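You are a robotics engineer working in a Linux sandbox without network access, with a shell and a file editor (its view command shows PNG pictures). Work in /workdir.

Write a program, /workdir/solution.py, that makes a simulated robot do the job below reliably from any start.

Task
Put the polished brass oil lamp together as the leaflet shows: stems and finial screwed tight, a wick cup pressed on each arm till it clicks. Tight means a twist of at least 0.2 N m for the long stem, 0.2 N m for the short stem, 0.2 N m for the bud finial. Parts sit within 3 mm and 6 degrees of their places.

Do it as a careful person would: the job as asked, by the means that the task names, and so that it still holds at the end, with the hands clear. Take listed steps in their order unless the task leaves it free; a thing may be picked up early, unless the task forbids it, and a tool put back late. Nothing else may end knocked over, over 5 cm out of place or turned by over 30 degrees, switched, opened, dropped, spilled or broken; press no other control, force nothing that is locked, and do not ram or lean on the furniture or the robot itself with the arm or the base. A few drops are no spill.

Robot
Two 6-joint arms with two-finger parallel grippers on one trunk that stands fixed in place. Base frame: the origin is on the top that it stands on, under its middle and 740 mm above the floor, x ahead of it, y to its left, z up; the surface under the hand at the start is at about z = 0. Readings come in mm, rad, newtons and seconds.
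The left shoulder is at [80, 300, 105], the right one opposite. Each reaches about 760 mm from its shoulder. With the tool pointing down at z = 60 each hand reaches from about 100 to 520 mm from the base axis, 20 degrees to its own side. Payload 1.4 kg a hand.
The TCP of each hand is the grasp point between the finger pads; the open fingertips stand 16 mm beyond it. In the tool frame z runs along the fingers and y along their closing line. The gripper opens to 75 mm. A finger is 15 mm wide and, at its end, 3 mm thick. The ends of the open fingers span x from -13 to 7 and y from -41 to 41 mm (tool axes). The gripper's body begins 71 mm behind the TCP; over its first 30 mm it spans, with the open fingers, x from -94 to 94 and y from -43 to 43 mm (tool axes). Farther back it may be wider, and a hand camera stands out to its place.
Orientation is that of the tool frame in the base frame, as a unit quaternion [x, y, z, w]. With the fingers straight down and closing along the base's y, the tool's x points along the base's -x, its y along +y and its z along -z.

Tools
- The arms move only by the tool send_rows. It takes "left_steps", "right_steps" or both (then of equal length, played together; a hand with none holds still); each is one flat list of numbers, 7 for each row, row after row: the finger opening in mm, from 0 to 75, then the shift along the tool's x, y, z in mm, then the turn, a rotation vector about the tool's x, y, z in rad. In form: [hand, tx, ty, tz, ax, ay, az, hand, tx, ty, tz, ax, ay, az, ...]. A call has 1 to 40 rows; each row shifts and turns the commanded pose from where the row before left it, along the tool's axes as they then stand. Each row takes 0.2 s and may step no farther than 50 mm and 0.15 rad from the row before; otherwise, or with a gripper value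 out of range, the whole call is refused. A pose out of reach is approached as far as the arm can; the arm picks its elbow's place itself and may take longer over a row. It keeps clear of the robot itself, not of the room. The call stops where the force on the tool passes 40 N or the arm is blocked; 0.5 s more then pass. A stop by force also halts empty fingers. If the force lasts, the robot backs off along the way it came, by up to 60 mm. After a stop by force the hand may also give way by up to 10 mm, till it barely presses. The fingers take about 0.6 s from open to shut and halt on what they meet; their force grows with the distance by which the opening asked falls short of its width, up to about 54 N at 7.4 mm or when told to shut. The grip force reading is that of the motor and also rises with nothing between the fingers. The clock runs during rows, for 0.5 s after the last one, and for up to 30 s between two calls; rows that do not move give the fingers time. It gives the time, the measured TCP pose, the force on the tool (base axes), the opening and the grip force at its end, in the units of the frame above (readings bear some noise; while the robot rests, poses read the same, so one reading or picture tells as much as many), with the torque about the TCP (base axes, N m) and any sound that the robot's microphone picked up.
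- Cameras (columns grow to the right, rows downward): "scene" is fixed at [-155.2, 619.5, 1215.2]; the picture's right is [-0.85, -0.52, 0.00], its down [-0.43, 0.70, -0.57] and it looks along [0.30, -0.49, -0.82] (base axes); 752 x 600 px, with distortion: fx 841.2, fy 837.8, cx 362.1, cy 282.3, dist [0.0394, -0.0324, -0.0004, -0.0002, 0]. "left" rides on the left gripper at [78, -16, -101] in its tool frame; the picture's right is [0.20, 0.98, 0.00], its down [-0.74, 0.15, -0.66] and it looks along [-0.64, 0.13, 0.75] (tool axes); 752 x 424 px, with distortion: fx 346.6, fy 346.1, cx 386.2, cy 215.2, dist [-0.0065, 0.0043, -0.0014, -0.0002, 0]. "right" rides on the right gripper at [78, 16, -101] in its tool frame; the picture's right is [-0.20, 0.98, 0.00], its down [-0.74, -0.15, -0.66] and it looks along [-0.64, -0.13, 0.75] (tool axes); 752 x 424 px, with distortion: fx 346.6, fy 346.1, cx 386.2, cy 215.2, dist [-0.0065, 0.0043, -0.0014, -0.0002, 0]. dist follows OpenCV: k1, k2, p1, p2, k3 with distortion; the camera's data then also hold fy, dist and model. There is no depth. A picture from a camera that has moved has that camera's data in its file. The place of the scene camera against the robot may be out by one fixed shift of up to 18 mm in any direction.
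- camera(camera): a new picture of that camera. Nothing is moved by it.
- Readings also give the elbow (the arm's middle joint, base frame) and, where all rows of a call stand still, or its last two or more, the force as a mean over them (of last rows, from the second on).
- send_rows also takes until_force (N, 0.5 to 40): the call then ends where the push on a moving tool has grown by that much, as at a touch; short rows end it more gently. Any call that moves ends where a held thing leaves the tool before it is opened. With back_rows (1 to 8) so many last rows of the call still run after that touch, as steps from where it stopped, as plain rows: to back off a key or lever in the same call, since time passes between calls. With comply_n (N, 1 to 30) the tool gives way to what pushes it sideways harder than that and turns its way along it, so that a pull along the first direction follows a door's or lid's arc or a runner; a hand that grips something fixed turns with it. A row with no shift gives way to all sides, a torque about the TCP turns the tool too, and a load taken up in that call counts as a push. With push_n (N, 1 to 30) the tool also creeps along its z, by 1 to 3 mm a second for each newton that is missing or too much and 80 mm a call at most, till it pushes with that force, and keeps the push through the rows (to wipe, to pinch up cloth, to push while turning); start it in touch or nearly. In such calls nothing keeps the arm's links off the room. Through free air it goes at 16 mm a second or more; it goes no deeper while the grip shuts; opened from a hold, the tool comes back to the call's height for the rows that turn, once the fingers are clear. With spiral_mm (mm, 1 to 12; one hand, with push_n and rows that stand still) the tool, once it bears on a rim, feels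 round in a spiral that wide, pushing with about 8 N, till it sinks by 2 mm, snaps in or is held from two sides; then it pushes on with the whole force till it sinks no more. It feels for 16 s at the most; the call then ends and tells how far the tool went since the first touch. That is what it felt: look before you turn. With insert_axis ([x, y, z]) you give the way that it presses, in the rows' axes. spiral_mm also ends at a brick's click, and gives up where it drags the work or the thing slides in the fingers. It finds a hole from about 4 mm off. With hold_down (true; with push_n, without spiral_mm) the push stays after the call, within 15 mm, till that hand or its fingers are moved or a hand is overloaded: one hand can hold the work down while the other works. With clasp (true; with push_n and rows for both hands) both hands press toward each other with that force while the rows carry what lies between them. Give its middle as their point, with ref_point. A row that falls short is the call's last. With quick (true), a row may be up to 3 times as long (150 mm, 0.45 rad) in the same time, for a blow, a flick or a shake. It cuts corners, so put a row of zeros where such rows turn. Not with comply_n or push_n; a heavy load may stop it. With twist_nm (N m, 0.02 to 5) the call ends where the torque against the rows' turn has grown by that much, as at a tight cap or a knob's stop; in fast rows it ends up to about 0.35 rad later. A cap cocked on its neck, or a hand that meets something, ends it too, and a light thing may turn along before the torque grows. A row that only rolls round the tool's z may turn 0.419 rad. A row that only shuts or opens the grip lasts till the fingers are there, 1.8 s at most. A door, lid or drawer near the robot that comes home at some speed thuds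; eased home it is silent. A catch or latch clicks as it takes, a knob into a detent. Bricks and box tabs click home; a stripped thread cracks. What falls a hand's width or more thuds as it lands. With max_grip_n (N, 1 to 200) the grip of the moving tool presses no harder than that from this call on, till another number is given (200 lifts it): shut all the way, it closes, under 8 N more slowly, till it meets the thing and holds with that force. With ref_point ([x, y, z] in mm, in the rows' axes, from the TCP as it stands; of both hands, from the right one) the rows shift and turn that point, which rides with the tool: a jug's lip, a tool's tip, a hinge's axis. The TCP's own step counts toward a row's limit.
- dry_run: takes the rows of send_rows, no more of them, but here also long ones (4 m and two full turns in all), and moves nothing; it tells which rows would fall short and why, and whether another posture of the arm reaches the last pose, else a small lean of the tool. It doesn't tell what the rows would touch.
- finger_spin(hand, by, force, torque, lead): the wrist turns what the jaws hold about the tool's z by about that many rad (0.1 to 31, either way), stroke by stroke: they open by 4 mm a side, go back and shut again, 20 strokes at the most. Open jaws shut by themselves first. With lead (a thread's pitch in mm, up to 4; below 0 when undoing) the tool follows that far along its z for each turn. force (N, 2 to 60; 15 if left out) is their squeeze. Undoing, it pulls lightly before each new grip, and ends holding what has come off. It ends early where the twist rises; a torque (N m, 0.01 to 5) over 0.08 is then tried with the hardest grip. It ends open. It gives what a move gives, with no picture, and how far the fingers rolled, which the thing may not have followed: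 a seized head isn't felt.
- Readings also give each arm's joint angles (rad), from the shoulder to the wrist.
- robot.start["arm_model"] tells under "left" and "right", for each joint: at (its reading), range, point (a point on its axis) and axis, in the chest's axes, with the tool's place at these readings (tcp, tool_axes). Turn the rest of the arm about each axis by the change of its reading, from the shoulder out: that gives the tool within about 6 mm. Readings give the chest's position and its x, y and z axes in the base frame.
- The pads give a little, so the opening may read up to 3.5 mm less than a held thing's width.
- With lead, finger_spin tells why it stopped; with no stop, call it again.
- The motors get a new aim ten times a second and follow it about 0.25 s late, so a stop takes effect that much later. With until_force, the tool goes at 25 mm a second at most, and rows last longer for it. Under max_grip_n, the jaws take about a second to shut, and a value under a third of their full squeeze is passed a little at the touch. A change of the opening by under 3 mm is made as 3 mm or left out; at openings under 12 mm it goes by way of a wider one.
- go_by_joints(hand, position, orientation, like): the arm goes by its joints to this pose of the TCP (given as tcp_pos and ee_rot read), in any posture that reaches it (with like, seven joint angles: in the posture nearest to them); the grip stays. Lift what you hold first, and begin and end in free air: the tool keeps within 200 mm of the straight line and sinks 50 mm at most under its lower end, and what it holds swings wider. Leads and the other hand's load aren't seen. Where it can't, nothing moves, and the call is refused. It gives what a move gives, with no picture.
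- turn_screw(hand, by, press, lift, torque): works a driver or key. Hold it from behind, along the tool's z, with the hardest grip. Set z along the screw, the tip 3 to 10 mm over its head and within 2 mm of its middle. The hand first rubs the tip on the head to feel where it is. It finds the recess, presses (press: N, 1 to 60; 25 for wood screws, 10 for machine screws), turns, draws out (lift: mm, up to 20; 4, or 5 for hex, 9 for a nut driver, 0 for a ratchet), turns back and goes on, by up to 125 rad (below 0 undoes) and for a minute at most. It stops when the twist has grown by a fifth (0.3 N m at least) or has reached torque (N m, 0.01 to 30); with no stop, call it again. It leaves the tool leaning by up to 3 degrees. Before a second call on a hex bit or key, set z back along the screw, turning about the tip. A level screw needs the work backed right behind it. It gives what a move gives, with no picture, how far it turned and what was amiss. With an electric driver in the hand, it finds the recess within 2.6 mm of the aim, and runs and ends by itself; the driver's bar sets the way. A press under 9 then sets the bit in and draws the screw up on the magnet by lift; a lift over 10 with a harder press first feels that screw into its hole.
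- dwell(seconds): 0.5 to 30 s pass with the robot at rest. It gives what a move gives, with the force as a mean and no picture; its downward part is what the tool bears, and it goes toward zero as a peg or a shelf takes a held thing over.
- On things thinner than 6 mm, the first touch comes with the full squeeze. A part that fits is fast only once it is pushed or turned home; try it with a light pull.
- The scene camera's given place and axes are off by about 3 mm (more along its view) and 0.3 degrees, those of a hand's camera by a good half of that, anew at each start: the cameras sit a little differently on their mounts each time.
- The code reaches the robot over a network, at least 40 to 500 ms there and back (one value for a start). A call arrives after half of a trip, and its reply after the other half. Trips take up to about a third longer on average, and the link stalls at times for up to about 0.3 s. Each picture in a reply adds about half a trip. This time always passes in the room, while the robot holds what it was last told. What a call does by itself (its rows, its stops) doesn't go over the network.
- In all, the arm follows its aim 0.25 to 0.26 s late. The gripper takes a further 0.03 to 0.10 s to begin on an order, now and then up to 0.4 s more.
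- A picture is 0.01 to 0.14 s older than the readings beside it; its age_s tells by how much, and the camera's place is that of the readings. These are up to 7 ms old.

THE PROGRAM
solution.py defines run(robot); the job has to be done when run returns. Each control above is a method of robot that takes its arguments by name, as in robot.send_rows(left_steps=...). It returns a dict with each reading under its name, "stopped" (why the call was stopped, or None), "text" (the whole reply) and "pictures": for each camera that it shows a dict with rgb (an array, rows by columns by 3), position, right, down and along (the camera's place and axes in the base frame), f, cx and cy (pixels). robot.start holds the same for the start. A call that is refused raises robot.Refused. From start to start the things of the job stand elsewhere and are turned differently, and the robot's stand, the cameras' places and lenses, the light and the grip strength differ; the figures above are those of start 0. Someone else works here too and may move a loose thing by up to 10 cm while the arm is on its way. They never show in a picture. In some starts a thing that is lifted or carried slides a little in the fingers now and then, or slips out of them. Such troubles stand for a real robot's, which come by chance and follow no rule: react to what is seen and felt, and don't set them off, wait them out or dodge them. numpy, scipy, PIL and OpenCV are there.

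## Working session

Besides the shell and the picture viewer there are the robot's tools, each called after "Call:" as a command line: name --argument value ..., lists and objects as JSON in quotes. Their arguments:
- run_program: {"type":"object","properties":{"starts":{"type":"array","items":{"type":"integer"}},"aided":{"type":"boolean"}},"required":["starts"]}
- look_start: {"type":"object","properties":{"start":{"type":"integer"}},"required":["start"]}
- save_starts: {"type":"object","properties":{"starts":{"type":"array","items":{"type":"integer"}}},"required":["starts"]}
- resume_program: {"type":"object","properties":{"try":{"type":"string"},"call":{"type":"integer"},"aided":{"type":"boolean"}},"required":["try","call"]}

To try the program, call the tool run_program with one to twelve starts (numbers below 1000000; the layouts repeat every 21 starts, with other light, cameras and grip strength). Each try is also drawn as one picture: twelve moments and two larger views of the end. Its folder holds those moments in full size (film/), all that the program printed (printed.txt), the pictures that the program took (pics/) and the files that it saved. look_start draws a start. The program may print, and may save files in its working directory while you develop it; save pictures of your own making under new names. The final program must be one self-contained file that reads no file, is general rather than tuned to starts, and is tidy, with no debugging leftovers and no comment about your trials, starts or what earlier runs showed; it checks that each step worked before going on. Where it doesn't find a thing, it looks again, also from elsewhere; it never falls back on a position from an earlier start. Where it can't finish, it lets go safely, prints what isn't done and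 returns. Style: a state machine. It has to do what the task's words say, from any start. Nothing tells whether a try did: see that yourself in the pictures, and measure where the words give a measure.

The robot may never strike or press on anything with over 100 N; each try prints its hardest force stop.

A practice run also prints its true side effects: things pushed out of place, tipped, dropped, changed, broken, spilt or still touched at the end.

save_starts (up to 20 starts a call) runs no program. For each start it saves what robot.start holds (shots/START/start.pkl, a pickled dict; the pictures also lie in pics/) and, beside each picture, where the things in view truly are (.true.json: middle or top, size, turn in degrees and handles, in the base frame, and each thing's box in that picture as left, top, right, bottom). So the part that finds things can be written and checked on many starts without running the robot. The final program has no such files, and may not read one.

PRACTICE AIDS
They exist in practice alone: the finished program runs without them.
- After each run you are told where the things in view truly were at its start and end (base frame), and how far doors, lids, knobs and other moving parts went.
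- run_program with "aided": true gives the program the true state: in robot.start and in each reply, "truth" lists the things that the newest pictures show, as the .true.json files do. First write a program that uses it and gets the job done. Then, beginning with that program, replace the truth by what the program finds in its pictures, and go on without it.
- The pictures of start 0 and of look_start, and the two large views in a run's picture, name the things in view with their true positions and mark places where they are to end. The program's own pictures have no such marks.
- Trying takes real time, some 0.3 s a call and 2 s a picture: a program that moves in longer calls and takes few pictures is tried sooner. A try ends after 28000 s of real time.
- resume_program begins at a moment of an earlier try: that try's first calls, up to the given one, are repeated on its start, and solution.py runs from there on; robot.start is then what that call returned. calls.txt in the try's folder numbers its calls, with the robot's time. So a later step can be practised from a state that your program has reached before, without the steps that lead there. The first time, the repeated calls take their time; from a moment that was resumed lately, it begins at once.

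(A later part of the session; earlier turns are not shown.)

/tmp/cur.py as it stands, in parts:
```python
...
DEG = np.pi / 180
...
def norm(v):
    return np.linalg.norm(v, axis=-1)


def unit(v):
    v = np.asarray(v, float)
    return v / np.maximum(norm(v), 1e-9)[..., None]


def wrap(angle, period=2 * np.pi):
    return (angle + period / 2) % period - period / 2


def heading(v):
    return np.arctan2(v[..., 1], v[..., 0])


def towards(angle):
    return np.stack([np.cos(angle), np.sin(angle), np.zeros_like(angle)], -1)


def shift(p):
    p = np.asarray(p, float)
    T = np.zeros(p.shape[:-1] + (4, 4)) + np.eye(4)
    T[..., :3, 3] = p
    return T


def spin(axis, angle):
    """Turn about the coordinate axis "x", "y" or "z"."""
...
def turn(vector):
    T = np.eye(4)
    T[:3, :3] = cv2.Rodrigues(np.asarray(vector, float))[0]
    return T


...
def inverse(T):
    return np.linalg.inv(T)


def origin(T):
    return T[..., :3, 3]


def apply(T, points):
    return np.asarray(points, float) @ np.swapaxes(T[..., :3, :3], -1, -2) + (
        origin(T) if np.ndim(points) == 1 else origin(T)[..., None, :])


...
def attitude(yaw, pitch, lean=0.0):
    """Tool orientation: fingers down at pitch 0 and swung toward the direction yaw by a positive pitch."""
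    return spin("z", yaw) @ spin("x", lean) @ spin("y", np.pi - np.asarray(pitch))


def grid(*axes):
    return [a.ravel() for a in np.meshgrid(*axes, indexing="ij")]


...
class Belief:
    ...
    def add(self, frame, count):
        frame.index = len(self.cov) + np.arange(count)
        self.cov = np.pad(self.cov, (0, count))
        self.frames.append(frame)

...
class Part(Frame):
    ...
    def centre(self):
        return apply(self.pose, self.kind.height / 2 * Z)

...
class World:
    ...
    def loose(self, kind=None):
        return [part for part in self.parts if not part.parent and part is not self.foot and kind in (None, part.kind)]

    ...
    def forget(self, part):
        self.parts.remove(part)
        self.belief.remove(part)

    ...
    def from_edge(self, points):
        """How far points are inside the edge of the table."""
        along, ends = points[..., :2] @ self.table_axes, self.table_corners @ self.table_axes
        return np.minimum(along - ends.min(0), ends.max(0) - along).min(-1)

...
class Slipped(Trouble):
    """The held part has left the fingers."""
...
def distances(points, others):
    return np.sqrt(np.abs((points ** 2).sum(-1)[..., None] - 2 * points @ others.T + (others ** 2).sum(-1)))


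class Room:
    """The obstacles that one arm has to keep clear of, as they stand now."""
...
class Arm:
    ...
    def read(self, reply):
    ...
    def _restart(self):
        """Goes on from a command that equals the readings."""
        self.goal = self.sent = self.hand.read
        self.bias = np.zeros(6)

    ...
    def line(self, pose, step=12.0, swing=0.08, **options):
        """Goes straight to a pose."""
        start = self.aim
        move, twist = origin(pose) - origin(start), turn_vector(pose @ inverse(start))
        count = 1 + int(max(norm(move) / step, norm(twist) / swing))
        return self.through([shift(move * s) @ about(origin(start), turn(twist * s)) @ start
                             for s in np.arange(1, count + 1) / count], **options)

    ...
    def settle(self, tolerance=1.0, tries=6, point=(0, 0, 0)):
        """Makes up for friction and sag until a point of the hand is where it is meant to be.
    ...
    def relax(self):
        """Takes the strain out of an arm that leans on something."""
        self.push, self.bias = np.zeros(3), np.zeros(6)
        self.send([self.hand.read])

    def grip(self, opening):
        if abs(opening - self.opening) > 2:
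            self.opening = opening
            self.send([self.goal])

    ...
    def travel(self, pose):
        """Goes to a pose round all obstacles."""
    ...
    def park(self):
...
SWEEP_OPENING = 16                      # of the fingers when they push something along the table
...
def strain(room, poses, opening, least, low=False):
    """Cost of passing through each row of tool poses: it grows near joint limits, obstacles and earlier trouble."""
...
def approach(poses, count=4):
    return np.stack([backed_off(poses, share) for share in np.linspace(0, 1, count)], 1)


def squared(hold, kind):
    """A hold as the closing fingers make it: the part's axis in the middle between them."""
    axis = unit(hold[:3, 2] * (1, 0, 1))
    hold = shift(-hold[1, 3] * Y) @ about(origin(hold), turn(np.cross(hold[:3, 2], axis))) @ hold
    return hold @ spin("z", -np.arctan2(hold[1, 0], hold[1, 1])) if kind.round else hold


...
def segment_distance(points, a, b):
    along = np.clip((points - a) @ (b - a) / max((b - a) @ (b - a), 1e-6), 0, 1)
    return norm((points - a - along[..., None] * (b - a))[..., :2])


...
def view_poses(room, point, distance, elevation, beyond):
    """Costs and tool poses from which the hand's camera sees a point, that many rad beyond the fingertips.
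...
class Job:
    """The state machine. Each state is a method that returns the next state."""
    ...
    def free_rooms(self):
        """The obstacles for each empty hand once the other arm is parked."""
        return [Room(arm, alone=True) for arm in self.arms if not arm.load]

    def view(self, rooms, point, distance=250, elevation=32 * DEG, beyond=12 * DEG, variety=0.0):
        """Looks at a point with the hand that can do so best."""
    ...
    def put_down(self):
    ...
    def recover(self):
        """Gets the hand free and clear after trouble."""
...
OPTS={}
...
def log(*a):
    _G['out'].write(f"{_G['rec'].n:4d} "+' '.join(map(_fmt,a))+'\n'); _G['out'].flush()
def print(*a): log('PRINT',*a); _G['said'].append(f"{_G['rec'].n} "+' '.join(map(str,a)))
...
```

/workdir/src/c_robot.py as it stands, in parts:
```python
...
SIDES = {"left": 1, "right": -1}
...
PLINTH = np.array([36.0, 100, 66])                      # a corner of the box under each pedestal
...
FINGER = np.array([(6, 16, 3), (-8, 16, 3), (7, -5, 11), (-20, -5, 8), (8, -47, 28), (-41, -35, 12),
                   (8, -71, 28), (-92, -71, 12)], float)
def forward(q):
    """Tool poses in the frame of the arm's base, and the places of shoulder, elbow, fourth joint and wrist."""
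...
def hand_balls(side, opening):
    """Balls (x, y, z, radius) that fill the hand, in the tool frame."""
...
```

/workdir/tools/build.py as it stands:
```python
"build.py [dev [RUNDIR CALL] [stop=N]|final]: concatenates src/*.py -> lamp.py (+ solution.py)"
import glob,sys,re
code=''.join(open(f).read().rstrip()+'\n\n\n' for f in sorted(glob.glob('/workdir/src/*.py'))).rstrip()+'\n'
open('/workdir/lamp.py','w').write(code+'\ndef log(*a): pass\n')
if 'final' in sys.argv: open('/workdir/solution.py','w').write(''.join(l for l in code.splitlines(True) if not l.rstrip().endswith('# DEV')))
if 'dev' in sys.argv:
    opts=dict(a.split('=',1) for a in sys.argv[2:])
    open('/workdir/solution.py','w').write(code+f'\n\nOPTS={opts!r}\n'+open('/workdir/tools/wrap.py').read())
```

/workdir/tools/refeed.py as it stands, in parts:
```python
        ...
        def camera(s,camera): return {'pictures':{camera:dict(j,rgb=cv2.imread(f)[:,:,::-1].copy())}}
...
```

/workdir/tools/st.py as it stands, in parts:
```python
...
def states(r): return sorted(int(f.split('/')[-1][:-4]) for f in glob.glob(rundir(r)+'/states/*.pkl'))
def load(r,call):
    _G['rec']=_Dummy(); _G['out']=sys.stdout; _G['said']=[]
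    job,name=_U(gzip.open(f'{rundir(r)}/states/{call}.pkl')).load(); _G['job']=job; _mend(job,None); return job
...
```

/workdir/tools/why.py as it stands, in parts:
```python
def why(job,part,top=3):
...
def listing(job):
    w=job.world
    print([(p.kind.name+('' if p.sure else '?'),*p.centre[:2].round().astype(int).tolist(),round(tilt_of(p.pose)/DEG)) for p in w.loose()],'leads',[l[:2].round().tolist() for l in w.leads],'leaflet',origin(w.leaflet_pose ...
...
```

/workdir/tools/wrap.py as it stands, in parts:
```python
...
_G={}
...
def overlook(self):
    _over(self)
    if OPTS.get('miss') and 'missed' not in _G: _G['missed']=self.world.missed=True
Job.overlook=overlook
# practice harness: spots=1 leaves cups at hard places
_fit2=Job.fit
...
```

View /workdir/my/m1.png

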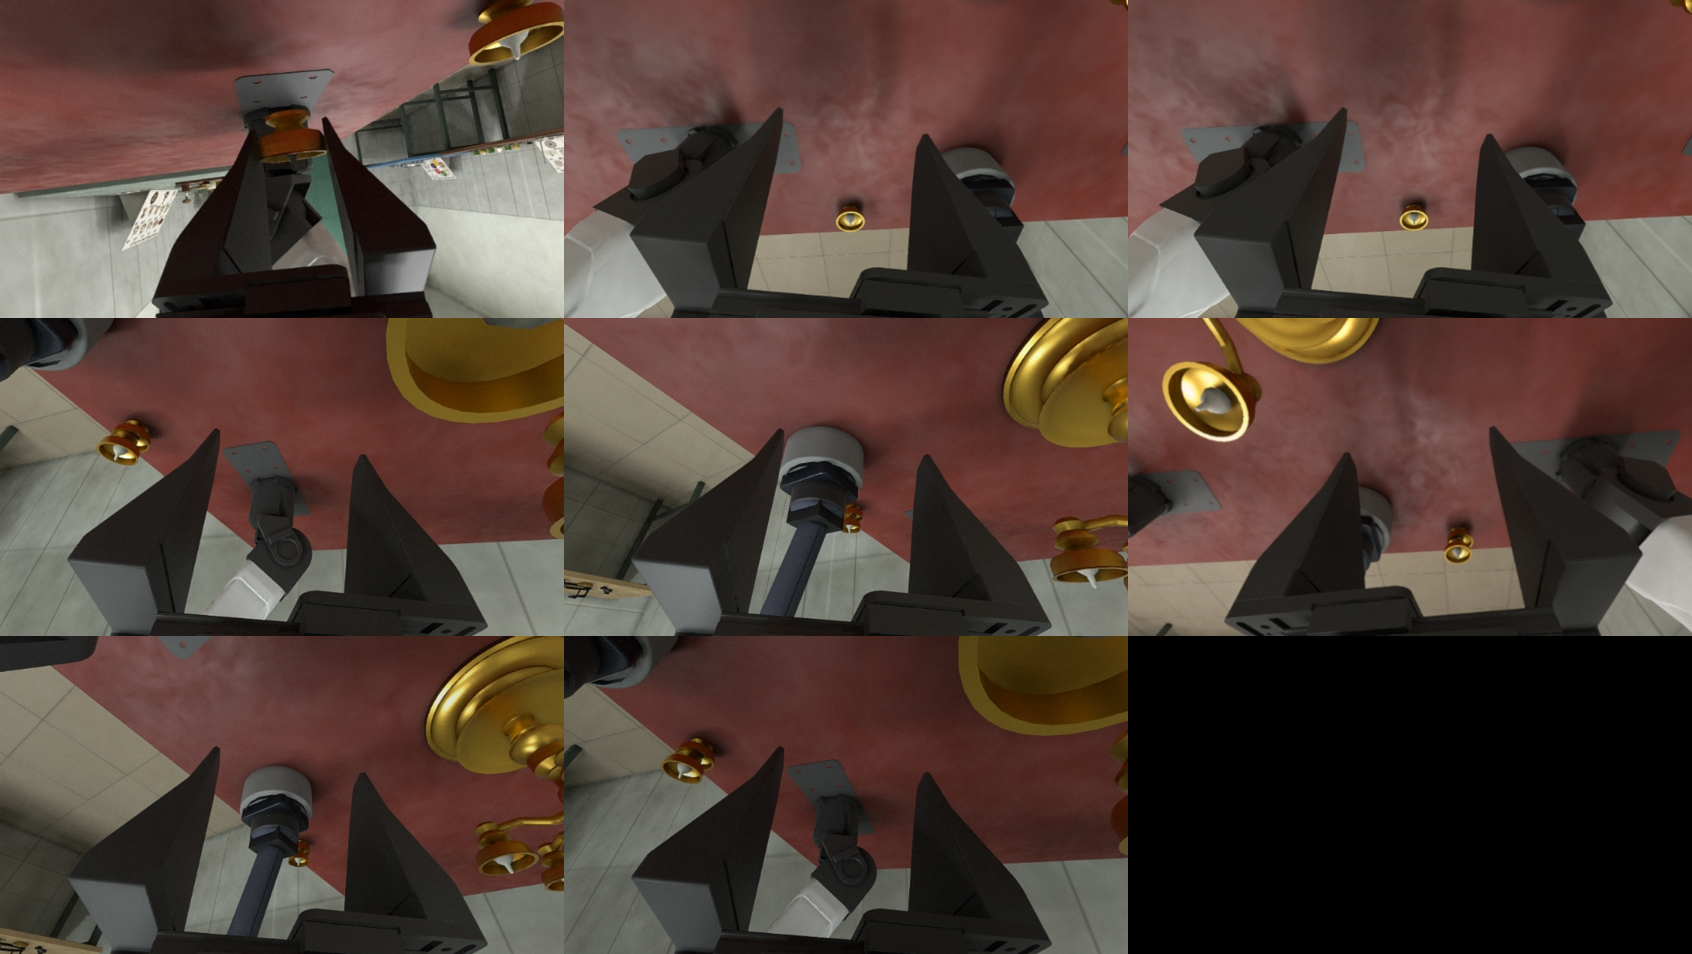

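```bash
cd /workdir && tools/tr 40.55 1106 1200 | cut -c1-120 | head -40; tools/py <<'E'
exec(open('tools/why.py').read())
print([s for s in states('40.55') if s>1090])
s=[s for s in states('40.55') if s<1490][-1]
job=load('40.55',s); listing(job); print(s,job.world.table_corners.min(0),len(job.world.bad_poses))
for pt in ([-55,142,10],[-60,-142,10],[31,177,10]):
  pt=np.array(pt,float)
  for room in job.free_rooms():
    c,T=view_poses(room,pt,250,32*DEG,12*DEG)
    o=np.argsort(c)[:4]
    print(pt,room.arm.side,np.isfinite(c).sum(),[(round(float(c[i]),1),round(float(norm(apply(T[i],origin(room.arm.hand.camera.local))-pt)))) for i in o])
E
```

```text
1106 PRINT fit: row 4 (row 4: the arm would meet the robot's body; short by 6.0 mm and 0.0 rad)
1106 STATE recover cup t=1910.3
1108 look s n=7 leads=9 | cup 0.00/0.0 err [-6.4 1.3 0.4] tilt 1/0
1109 look l n=0 leads=9 | cup 0.00/0.0 err [-6.4 1.3 0.4] tilt 1/0
1110 look r n=2 +cup? leads=8 | cup 0.79/0.8 err [-6.3 1.3 0.3] tilt 1/0
1110 STATE put_down cup t=
1110 put down [265. 225. 0.]
1115 look r n=1 leads=8 | cup 0.75/0.8 err [-6.9 2.5 -1.3] tilt 1/1
1121 look r n=1 leads=8 | cup 0.91/1.0 err [-6. 2.6 -0.4] tilt 0/0
1121 STATE choose cup t=
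1121 STATE pick cup t=
1121 grasp cup [260. 230.6 10.6] right 45 1.37 True lean -0.00
1123 look r n=1 leads=8 | cup 0.91/1.0 err [-5.1 2.3 -0.5] tilt 0/0
1126 look r n=1 leads=8 | cup 0.87/1.0 err [-5. 2.4 -0.4] tilt 0/0
1129 look r n=1 leads=8 | cup 0.80/1.0 err [-5.4 2.2 -0.4] tilt 0/0
1133 look r n=1 leads=8 | cup 0.80/0.7 err [-7.4 2.4 -0.3] tilt 1/0
1133 STATE fit cup t=
1133 fit cost 3.33
1139 look l n=11 leads=8 | cup 0.80/0.2 err [-5. 0.1 -0.6] tilt 1/1
1140 look l n=11 leads=8 | cup 0.85/0.2 err [-4.8 -0.6 -0.8] tilt 1/1
1141 look r n=9 leads=8 | cup 0.87/0.6 err [-5.1 -0.3 -0.5] tilt 1/1
1141 align True [22.1 -18.5 16.3] 1.24
1149 look l n=11 leads=8 | cup 0.69/0.2 err [-5.3 0.2 -0.7] tilt 0/1
1150 look r n=8 leads=7 | cup 0.83/0.4 err [-5.1 0.3 -0.5] tilt 0/1
1150 align True [-1. 0.2 0.3] 0.05
1153 look l n=11 leads=7 | cup 0.56/0.2 err [-5.7 0.8 0.6] tilt 0/0
1154 look r n=8 leads=7 | cup 0.82/0.4 err [-5.6 0.7 0.4] tilt 0/0
1154 align True [-0.5 -0.4 0.2] 0.22
1155 enter [0.6 -1. -4.6]
1155 STATE press cup t=1975.4
1157 press 8.00 [0.9 -1. 7.3] [1. -2.7 0.2] 
1158 press 12.00 [-0.2 0.3 10.8] [1.1 -2.8 -1. ] 
1159 press 16.00 [0.1 0.8 16.2] [-0.2 -3.1 -1.6] 
1160 REPLY None snap
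1160 press 20.00 [0.1 -0.1 18.1] [-0.6 -2.9 -2.9] snap
1161 press 12 [-0.8 0.2 8.6] [0.8 -2.2 -1.3] snap
1162 press 0 [2.1 -0.2 1.4] [1.8 -1.9 1.4] snap
1164 STATE step_back cup t=1984.7
1165 STATE check cup t=1985.9
1166 look l n=11 leads=7 | cup 0.81/0.3 err [-6.4 0.8 -0.2] tilt 0/0
[1101, 1106, 1110, 1121, 1133, 1155, 1164, 1165, 1167, 1757]
[('cup?', -51, 145, 0)] leads [[387.0, 187.0], [323.0, 480.0], [408.0, -249.0], [540.0, -133.0], [502.0, 162.0], [522.0, -50.0], [509.0, -177.0]] leaflet [589.8 111.2   0. ] 1 site None
1167 [ -90. -540.] 4
[-55. 142.  10.] left 0 [(inf, 212), (inf, 250), (inf, 300), (inf, 375)]
[-55. 142.  10.] right 2 [(8.9, 475), (9.8, 475), (inf, 212), (inf, 250)]
[ -60. -142.   10.] left 1 [(9.0, 475), (inf, 212), (inf, 300), (inf, 250)]
[ -60. -142.   10.] right 0 [(inf, 213), (inf, 250), (inf, 300), (inf, 375)]
[ 31. 177.  10.] left 0 [(inf, 212), (inf, 250), (inf, 300), (inf, 375)]
[ 31. 177.  10.] right 2 [(3.6, 475), (4.3, 475), (inf, 212), (inf, 250)]
```

```bash
cd /workdir && cat tools/cover.py && tools/py <<'E'
import time
job=load('40.55',1167); job.world.bad_poses=[]; job.world.leads=[]
for p in job.world.loose(): job.world.forget(p)
def vp(room, point, distance, elevation, beyond, yaws, downs, rolls):
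    arm = room.arm
    bearing, camera = heading(point - origin(arm.hand.parent.pose)), origin(arm.hand.camera.local)
    yaw, down, far, roll = grid(yaws * DEG, elevation + downs * DEG, distance * np.array([0.85, 1, 1.2, 1.5, 1.9]), rolls)
    ray = apply(spin("y", -beyond), unit(-camera))
    tools = attitude(bearing + yaw, 52 * DEG - beyond - down) @ [turn(ray * angle) for angle in roll]
    eyes = point - tools[:, :3, :3] @ ray * far[:, None]
    tools = shift(eyes - apply(tools, camera)) @ tools
    cost = strain(room, tools[:, None], 75, 18)
    behind_post = [segment_distance(0 * Z, point * (1, 1, 0), eye * (1, 1, 0)) < 60 for eye in eyes]
    c=cost + 4 * np.abs(np.log(far / distance)) + 3 * np.abs(down - elevation) + 5 * np.array(behind_post)
    i=c.argmin(); return c[i],far[i],yaw[i]/DEG,down[i]/DEG
rooms=job.free_rooms()
for name,a in (('old',(np.arange(-75,76,25),np.arange(-24,25,8),[0])),('new',(np.arange(-150,151,25),np.arange(-24,49,8),[0]))):
    print(name); t=time.time()
    for x in (-70,-30,20,70,130,190):
        print('%4d'%x,' '.join((lambda b:'%3d/%4d/%2d'%b[1:] if np.isfinite(b[0]) else '     --    ')(min(vp(r,np.array([x,y,10.]),250,32*DEG,12*DEG,*a) for r in rooms)) for y in (0,80,140,190,250,320,430,500)))
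    print((time.time()-t)/48)
E
```

```text
"where a fallen part can be gripped (G), only swept (s) or neither (#)"
exec(open('/workdir/tools/fake.py').read()); exec(open('/workdir/tools/why.py').read())
def bare(n=10,upto=8):
    job=fake(n); W=job.world
    for p in W.loose(): W.forget(p)
    W.foot.put(None,shift(SITE),[1]*6)
    for k in ORDER[:upto]:
        p=Part(W.belief,KINDS[k],np.eye(4),[1]*6); p.put(W.foot,shift(STACK[k][0]*Z),[1]*6); p.sure=True; W.parts.append(p)
    job.todo=job.todo[upto:]; return job
def cover(job,kind,rest,xs,ys,yaw=0):
    W=job.world; kind=KINDS[kind]; r=kind.rests[rest]; spots=free_spots(W,[],kind.size/2,job.lane())[0]
    for x in xs:
        s=''
        for y in ys:
            c=np.array([x,y,0.]); P=spin('z',yaw)@spin('y',r.tilt); P=shift((c-P[:3,2]*kind.height/2)*(1,1,0)+r.height*Z)@P
            if norm(c)<50+kind.radius or norm(c-SITE)<68+kind.radius or abs(x-60)<36+kind.radius and abs(abs(y)-300)<100+kind.radius: s+=' '; continue
            rooms=[Room(a,alone=True) for a in job.arms]
            s+='.' if any(grasps(m,kind,P,None,-2.5) for m in rooms) else 's' if any(np.isfinite(best_sweep(m,c,kind.size/2,spots)[0]) for m in rooms) else '#'
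        print('%4d'%x,s,flush=True)
old
 -70 375/  50/24 375/ -50/32 475/  25/24 475/  25/16      --          --     250/  75/32 250/  75/32
 -30 375/  50/32 375/ -50/32 475/  25/24 475/  25/24      --          --     300/  75/48 250/  75/32
  20 300/  50/32 300/ -75/40 475/  25/24 475/  25/24      --          --     300/  75/56 250/  75/32
  70 375/  50/32 250/ -75/40 375/  25/24 475/  25/24      --          --          --     250/  75/32
 130 375/  50/32 375/  25/32 475/  25/24 475/  25/32      --          --     300/  75/48 250/  75/32
 190 300/   0/40 250/ -50/24 250/ -75/40 300/  75/56 300/  75/48 375/  75/48 250/  75/32 250/  50/32
0.02680763105551402
new
 -70 375/  50/24 375/ -50/32 475/  25/24 475/  25/16      --          --     250/  75/32 250/  75/32
 -30 375/  50/32 375/ -50/32 475/  25/24 475/  25/24      --          --     300/  75/48 250/  75/32
  20 300/  50/32 300/ -75/40 475/  25/24 475/  25/24      --          --     300/ 100/56 250/  75/32
  70 375/  50/32 250/ -75/40 250/ 100/32 475/  25/24      --          --     300/ 100/56 250/  75/32
 130 375/  50/32 375/  25/32 250/ 100/72 475/  25/32      --          --     300/  75/48 250/  75/32
 190 300/   0/40 250/ -50/24 250/ -75/40 212/ 100/48 300/  75/48 300/ 100/56 250/  75/32 250/  50/32
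0.05161699652671814
```

```bash
cd /workdir && tools/py <<'E'
import time
job=load('40.55',1167); job.world.bad_poses=[]; job.world.leads=[]
for p in job.world.loose(): job.world.forget(p)
def vp(room, point, distance, elevation, beyonds, yaws, downs, rolls):
    arm = room.arm
    bearing, camera = heading(point - origin(arm.hand.parent.pose)), origin(arm.hand.camera.local)
    yaw, down, far, roll, beyond = grid(yaws * DEG, elevation + downs * DEG, distance * np.array([0.85, 1, 1.2, 1.5, 1.9]), rolls, np.array(beyonds)*DEG)
    ray = spin("y", -beyond)[:,:3,:3]@unit(-camera)
    tools = attitude(bearing + yaw, 52 * DEG - beyond - down) @ [turn(r * angle) for r,angle in zip(ray,roll)]
    eyes = point - (tools[:, :3, :3] @ ray[...,None])[...,0] * far[:, None]
    tools = shift(eyes - apply(tools, camera)) @ tools
    cost = strain(room, tools[:, None], 75, 18)
    behind_post = [segment_distance(0 * Z, point * (1, 1, 0), eye * (1, 1, 0)) < 60 for eye in eyes]
    c=cost + 4 * np.abs(np.log(far / distance)) + 3 * np.abs(down - elevation) + 5 * np.array(behind_post)
    i=c.argmin(); return c[i],far[i],beyond[i]/DEG,down[i]/DEG,c[i]
rooms=job.free_rooms()
for name,a in (('beyond',([12,-14],np.arange(-75,76,25),np.arange(-24,25,8),[0])),('beyond+roll',([12,-14],np.arange(-100,101,25),np.arange(-8,25,8),[0,-.7,.7]))):
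    print(name); t=time.time()
    for x in (-70,-30,20,70,130,190):
        print('%4d'%x,' '.join((lambda b:'%3d/%3d/%2d/%.0f'%b[1:] if np.isfinite(b[0]) else '     --     ')(min(vp(r,np.array([x,y,10.]),250,32*DEG,*a) for r in rooms)) for y in (0,80,140,190,250,320,430,500)))
    print((time.time()-t)/48)
E
```

```text
beyond
 -70 375/ 12/24/8 375/ 12/32/4 475/ 12/24/9 475/-14/24/9      --           --      250/ 12/32/2 250/ 12/32/1
 -30 375/ 12/32/8 375/ 12/32/4 375/-14/ 7/9 475/-14/24/4      --           --      300/ 12/48/3 250/ 12/32/1
  20 300/ 12/32/6 250/-14/40/2 375/-14/24/3 475/ 12/24/4 475/-14/24/4 375/-14/24/3 300/ 12/56/4 250/ 12/32/1
  70 300/-14/40/2 250/ 12/40/1 375/-14/24/3 475/-14/32/4 300/-14/24/2 375/-14/32/2 475/-14/32/4 250/ 12/32/1
 130 250/-14/40/1 250/-14/40/2 250/-14/48/2 300/-14/40/2 300/-14/40/2 250/-14/24/2 300/ 12/48/3 250/ 12/32/1
 190 250/-14/40/1 250/-14/32/1 250/ 12/40/1 250/-14/48/2 300/ 12/48/3 212/-14/16/2 250/ 12/32/1 250/ 12/32/0
0.0437752902507782
beyond+roll
 -70 375/-14/40/3 300/-14/48/3 475/-14/32/8 475/-14/24/9      --      375/-14/24/3 250/ 12/32/2 250/ 12/32/1
 -30 375/ 12/32/8 300/-14/48/3 475/ 12/40/4 475/-14/24/3 375/-14/40/3 375/-14/32/2 250/ 12/32/2 250/ 12/32/1
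  20 300/ 12/32/6 250/-14/40/2 375/-14/32/3 250/-14/32/1 300/-14/32/1 375/-14/32/2 250/ 12/32/3 250/ 12/32/1
  70 250/-14/32/1 250/ 12/40/1 250/ 12/32/2 212/-14/32/1 250/-14/32/1 300/-14/24/2 250/ 12/32/2 250/ 12/32/1
 130 250/-14/32/1 250/-14/40/2 250/-14/48/2 300/-14/40/2 250/ 12/32/1 250/-14/32/2 250/ 12/32/2 250/ 12/32/1
 190 250/-14/32/1 250/-14/32/1 250/ 12/40/1 250/-14/48/2 250/-14/40/1 250/-14/32/1 250/ 12/32/1 250/ 12/32/0
0.10742608706156413
```

```bash
cd /workdir && grep -h "REPLY" runs/040_*/trace.txt | grep -v "snap\|torque grew" | cut -c1-150 | head; sed -n 175,243p src/c_robot.py; tools/py <<'E'
import pickle,glob
exec(open('tools/why.py').read())
x,z,th=FINGER.T
for d in sorted(glob.glob('runs/04*')+glob.glob('runs/03[0-8]*')):
    try: L=pickle.load(open(d+'/log.pkl','rb'))
    except Exception: continue
    last=-9
    for n,kw,e in L:
        k=[k for k in e if 'out of reach' in k]
        if k and "body" in str(e[k[0]]):
            if e['n']>last+1:
                side=k[0].split()[0]
                q=np.array(e[side+'_joint angles'])[[0,1,3,4,5,6]]-(0,0,0,0,np.pi/2,0); q[[0,4,5]]*=-SIDES[side]
                T=shift([60,300*SIDES[side],0])@forward(q)[0]; w=e[side+'_gripper_width']
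                f=np.vstack([np.c_[x,0*x,z],np.c_[x,th,z]])+w/2*Y; f=np.vstack([f,f*(1,-1,1)])
                f=np.concatenate([ (f[i:i+16,None]*s+f[None,i:i+16]*(1-s)).reshape(-1,3) for s in np.linspace(0,.5,6) for i in (0,16)])
                P=apply(T,f); b=hand_balls(side,round(w)); C=apply(T,b[:,:3])
                box=lambda c:np.min([norm(np.maximum(0,np.abs(c-(60,y,0))-PLINTH)) for y in (300,-300)],0)
                i=box(P).argmin(); j=(box(C)-b[:,3]).argmin()
                print(d[5:],e['n'],side,e[side+'_tcp_pos'],'finger %.1f'%box(P)[i],P[i].round(),'ball %.1f'%(box(C)-b[:,3])[j],b[j].round(),str(e[k[0]])[-32:])
            last=e['n']
E
```

```text
  88    REPLY stopped in row 5 (right hand): the held thing left the tool; the commanded pose is now the measured one None
 110    REPLY stopped in row 6 (right hand): the held thing left the tool; the commanded pose is now the measured one None
            jacobian, above = np.zeros((6, len(self.belief.cov))), np.eye(4)
        jacobian[:, self.index] = np.kron(np.eye(2), above[:3, :3]) @ self.own_jacobian(apply(inverse(above), point))
        return jacobian


class Hand(Frame):
    """The true tool frame. Each joint is off its reading by an offset, a give under load, play, and a remainder
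    that changes as the arm moves."""

    SIGMA = np.array([[12, 12, 12, 45, 45, 40],
                      [0, 1, 1, 2, 2, 2],
                      [0, 0, 0, 3, 3, 2],
                      [1.5, 1, 1, 2, 2, 2]]) / 1000

    def __init__(self, belief, side):
        self.side = side
        self.read, self.terms, self.opening, self.mass = np.zeros(6), np.ones((4, 6)), 75.0, 0.0
        base = Frame(belief, None, shift([60, 300 * SIDES[side], 0]), [10, 10, 6, 0.008, 0.02, 0.002])
        super().__init__(belief, base, np.eye(4), self.SIGMA.ravel())
        self.camera = Frame(belief, self, CAMERA_MOUNTS[side], [1.5] * 3 + [0.005] * 3)

    def reset(self):
        super().reset()
        self.errors, self.local = np.zeros((4, 6)), forward(self.read)[0]

    def terms_at(self, q):
        torque = own_weight(q) + joint_torques(q, origin(forward(q)[0]), -9.81 * self.mass * Z)
        return np.array([np.ones(6), torque, np.tanh(torque / 0.05), np.ones(6)])

    def follow(self, read, opening):
        """Takes in new readings."""
        keep = np.exp(-norm(read - self.read) / 0.5)
        self.belief.blur(self.index[-6:], self.SIGMA[-1] * np.sqrt(1 - keep ** 2), keep)
        self.errors[-1] *= keep
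        self.read, self.opening, self.terms = read, opening, self.terms_at(read)
        self.local = forward(self.joints)[0]

    @property
    def joints(self):
        return self.read + (self.errors * self.terms).sum(0)

    def correct(self, error):
        self.errors += error.reshape(-1, 6)
        self.local = forward(self.joints)[0]

    def own_jacobian(self, point):
        pivots, axes = joint_axes(self.joints)
        per_joint = np.c_[np.cross(axes, point - pivots), axes].T
        return np.hstack([per_joint * term for term in self.terms])


class Part(Frame):
    """A brass part: on the table (no parent), in a hand or on the lamp. It is sure once it was seen from near."""

    def __init__(self, belief, kind, local, sigma):
        super().__init__(belief, None, local, sigma)
        self.kind, self.sure, self.detail = kind, False, 0.0
        self.fast = False               # screwed tight or clicked home

    @property
    def centre(self):
        return apply(self.pose, self.kind.height / 2 * Z)

    def loosen_turn(self, sigma):
        """Allows for a turn about its own axis, if that can be seen."""
        axis = self.local[:3, 2] * sigma * (not self.kind.round)
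        self.belief.cov[np.ix_(self.index[3:], self.index[3:])] += np.outer(axis, axis)


032_start30 896 right [180.7, -386.1, 45.0] finger 26.4 [ 115. -359.   85.] ball 9.1 [  85.   16. -110.   22.] dy; short by 5.0 mm and 0.0 rad)
040_start42 1011 right [56.7, 177.5, 74.7] finger 3.3 [ 73. 198.  68.] ball 3.5 [ -5. -20.  13.   3.] dy; short by 5.0 mm and 0.0 rad)
040_start42 1175 right [110.2, -225.1, 32.4] finger 0.7 [  97. -205.   21.] ball 1.8 [ 3. 20. 13.  3.] dy; short by 9.0 mm and 0.0 rad)
040_start52 978 right [73.9, 168.4, 62.4] finger 8.1 [ 87. 192.  58.] ball 9.4 [ -5. -20.  13.   3.] dy; short by 6.0 mm and 0.0 rad)
040_start54 897 right [59.1, 173.2, 72.7] finger 4.7 [ 73. 196.  68.] ball 5.8 [ -5. -20.  13.   3.] dy; short by 5.0 mm and 0.0 rad)
040_start54 986 right [62.9, 176.7, 75.2] finger 1.9 [ 76. 198.  67.] ball 2.4 [ -5. -20.  13.   3.] dy; short by 6.0 mm and 0.0 rad)
040_start54 1069 right [62.1, 173.4, 73.3] finger 4.1 [ 75. 197.  69.] ball 4.5 [ -5. -20.  13.   3.] dy; short by 6.0 mm and 0.0 rad)
040_start54 1155 left [61.5, -164.0, 43.5] finger 13.9 [  77. -186.   39.] ball 15.2 [-5. 20. 13.  3.] dy; short by 4.0 mm and 0.0 rad)
040_start55 957 left [62.9, -170.0, 70.0] finger 6.3 [  75. -194.   65.] ball 7.5 [-5. 20. 13.  3.] dy; short by 6.0 mm and 0.0 rad)
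040_start55 1027 left [62.0, -171.1, 69.1] finger 6.6 [  77. -193.   64.] ball 7.9 [-5. 20. 13.  3.] dy; short by 6.0 mm and 0.0 rad)
040_start55 1106 right [54.1, 168.5, 68.5] finger 10.8 [ 70. 189.  62.] ball 12.1 [ -5. -20.  13.   3.] dy; short by 6.0 mm and 0.0 rad)
040_start60 1000 left [117.2, 224.8, 61.0] finger 4.9 [101. 255.  49.] ball 6.0 [ 3. 30. 13.  3.] dy; short by 5.0 mm and 0.0 rad)
040_start60 1017 left [112.7, 227.9, 32.7] finger 1.1 [ 97. 210.  21.] ball 2.3 [  3. -20.  13.   3.] dy; short by 5.0 mm and 0.0 rad)
040_start62 942 left [66.5, -165.9, 49.4] finger 11.0 [  81. -189.   56.] ball 12.6 [-5. 20. 13.  3.] dy; short by 3.0 mm and 0.0 rad)
```

```bash
cd /workdir && grep -h "torque grew" runs/040_start55/trace.txt | head -2 | cut -c1-220; tools/e <<'E'
sub('f','''        aim = self.aim
        self._restart()
        self.in_step = "now the measured" in reason
''','''        aim, lead = self.aim, self.sent - self.goal
        self._restart()
        self.in_step = "now the measured" in reason
        if not self.in_step:
            self.sent = self.sent + lead
''')
sub('h','''        if self.todo:
            print("Not done:", ", ".join(kind.title for kind in self.todo))
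        if self.todo and self.recover() == self.put_down:
            self.put_down()
        for arm in self.arms:
            arm.park()
''','''        """Puts down what is still held and takes the hands away."""
        if self.todo:
            print("Not done:", ", ".join(kind.title for kind in self.todo))
        for attempt in range(6):
            try:
                if (self.todo or attempt) and self.recover() == self.put_down:
                    self.put_down()
                for arm in (self.arm, self.arm.other):
                    arm.park()
                return
            except (Trouble, self.robot.Refused) as trouble:
                print(f"finish: {trouble}")
        print("Not done: the hands could not be taken away")
        self.arm.grip(min(75, self.arm.width + 15))
''')
sub('h','''        self.view(self.free_rooms(), point, 230 if before else 250, variety=3.0 * bool(before))
''','''        beyond = (-14 if before % 3 == 2 else 12) * DEG
        self.view(self.free_rooms(), point, 230 if before else 250, beyond=beyond, variety=3.0 * bool(before))
''')
sub('h','''        """Looks all over the table until something is found. If that isn't enough, heaps are pushed apart."""
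        world = self.world
        for sweeps in (2 * bool(world.dropped), 4, 4):
            self.overlook()
''','''        """Looks all over the table until something is found. If that isn't enough, heaps are pushed apart and
        views from farther off have to do."""
        world = self.world
        for sweeps, strictness in ((2 * bool(world.dropped), 1.0), (4, 0.7), (4, 0.55)):
            self.overlook()
            world.strictness = strictness
''')
sub('h','''            world.unseen = world.unseen[:0]
''','''            world.unseen, world.strictness = world.unseen[:0], 1.0
''')
sub('e','''search has still to look at
''','''search has still to look at
        self.strictness = 1.0           # scales the detail that it takes to be sure of a part
''')
sub('e','''> (48 if 50 < kind.size < 110 else 38))''','''> self.strictness * (48 if 50 < kind.size < 110 else 38))''')
sub('g','''    still_to_go = distances(points[:, -2] + radius * towards(way), spots).min(1, initial=500)
    cost = strain(room, tools, SWEEP_OPENING, 1, low=True) + still_to_go / 20 + 2 * pitch
''','''    ends = points[:, -2] + radius * towards(way)
    cost = strain(room, tools, SWEEP_OPENING, 1, low=True) + distances(ends, spots).min(1, initial=500) / 20 + 2 * pitch
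    cost[room.arm.world.from_edge(ends) < radius + 40] = np.inf
''')
E
python - <<'E'
s=open('/workdir/tools/wrap.py').read()
i=s.index('# practice harness: spots=1')
s=s[:i]+'''# practice harness: spots=1 leaves one cup at each of a few hard places
_fit2=Job.fit
def fit(self):
    arm,part=self.arm,self.part; foot=origin(self.world.foot.pose)*(1,1,0); used=_G.setdefault('used',[])
    if OPTS.get('spots') and part.kind.name=='cup' and self.stage not in _G.setdefault('left',set()) and len(used)<int(OPTS['spots']):
        _G['left'].add(self.stage); rng=np.random.default_rng(int(abs(part.centre[0])*1e4)); arm.other.park()
        for k in range(40):
            s=rng.choice([1,-1]); to=np.array([(31,174*s,0),(-55,135*s,0),(70,174*s,0),(45,55*s,0),foot+94*X,(120,300*s,0)][rng.integers(6)],float)
            if any(norm(to-u)<90 for u in used): continue
            T=approach(shift(to+6*Z)@spin('z',np.arange(72)*5*DEG)@inverse(squared(part.local,part.kind))); c=strain(Room(arm,alone=True),T,46,-3.5,True)
            if np.isfinite(c.min()):
                used.append(to); T=T[c.argmin()]; arm.travel(T[-1]); n=len(self.world.bad_poses)
                try: arm.line(T[0],step=6); arm.settle(2)
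                except Blocked: arm.relax(); del self.world.bad_poses[n:]
                log('LET FALL cup',to,part.centre); arm.load=None; arm.hand.mass=0; arm.grip(46)
                try: arm.line(T[-1])
                except Blocked: arm.relax()
                arm.grip(0); arm.load=part; raise Slipped(f'harness {to[:2]}')
    return _fit2(self)
Job.fit=fit
'''
open('/workdir/tools/wrap.py','w').write(s)
E
python tools/build.py && awk 'length>120 && !/# DEV/{print FILENAME": "FNR}' src/*.py; time python tools/kmock.py 0 4 moves drops 2>&1 | tail -12 | cut -c1-200
```

```text
 294    REPLY stopped in row 12 (left hand): the torque grew by the amount asked; the commanded pose is now the measured one None
 304    REPLY stopped in row 15 (left hand): the torque grew by the amount asked; the commanded pose is now the measured one None
0 OK puts 1 cpu 16 
1 OK puts 2 cpu 16 
2 OK puts 6 cpu 23 
3 OK puts 5 cpu 27 
real	1m22.594s
user	1m21.161s
sys	0m1.291s
```

```bash
cd /workdir && python tools/build.py dev spots=2 steps=120 calls=2400 && python -c "import ast;ast.parse(open('solution.py').read())"
```

```text
(no output)
```

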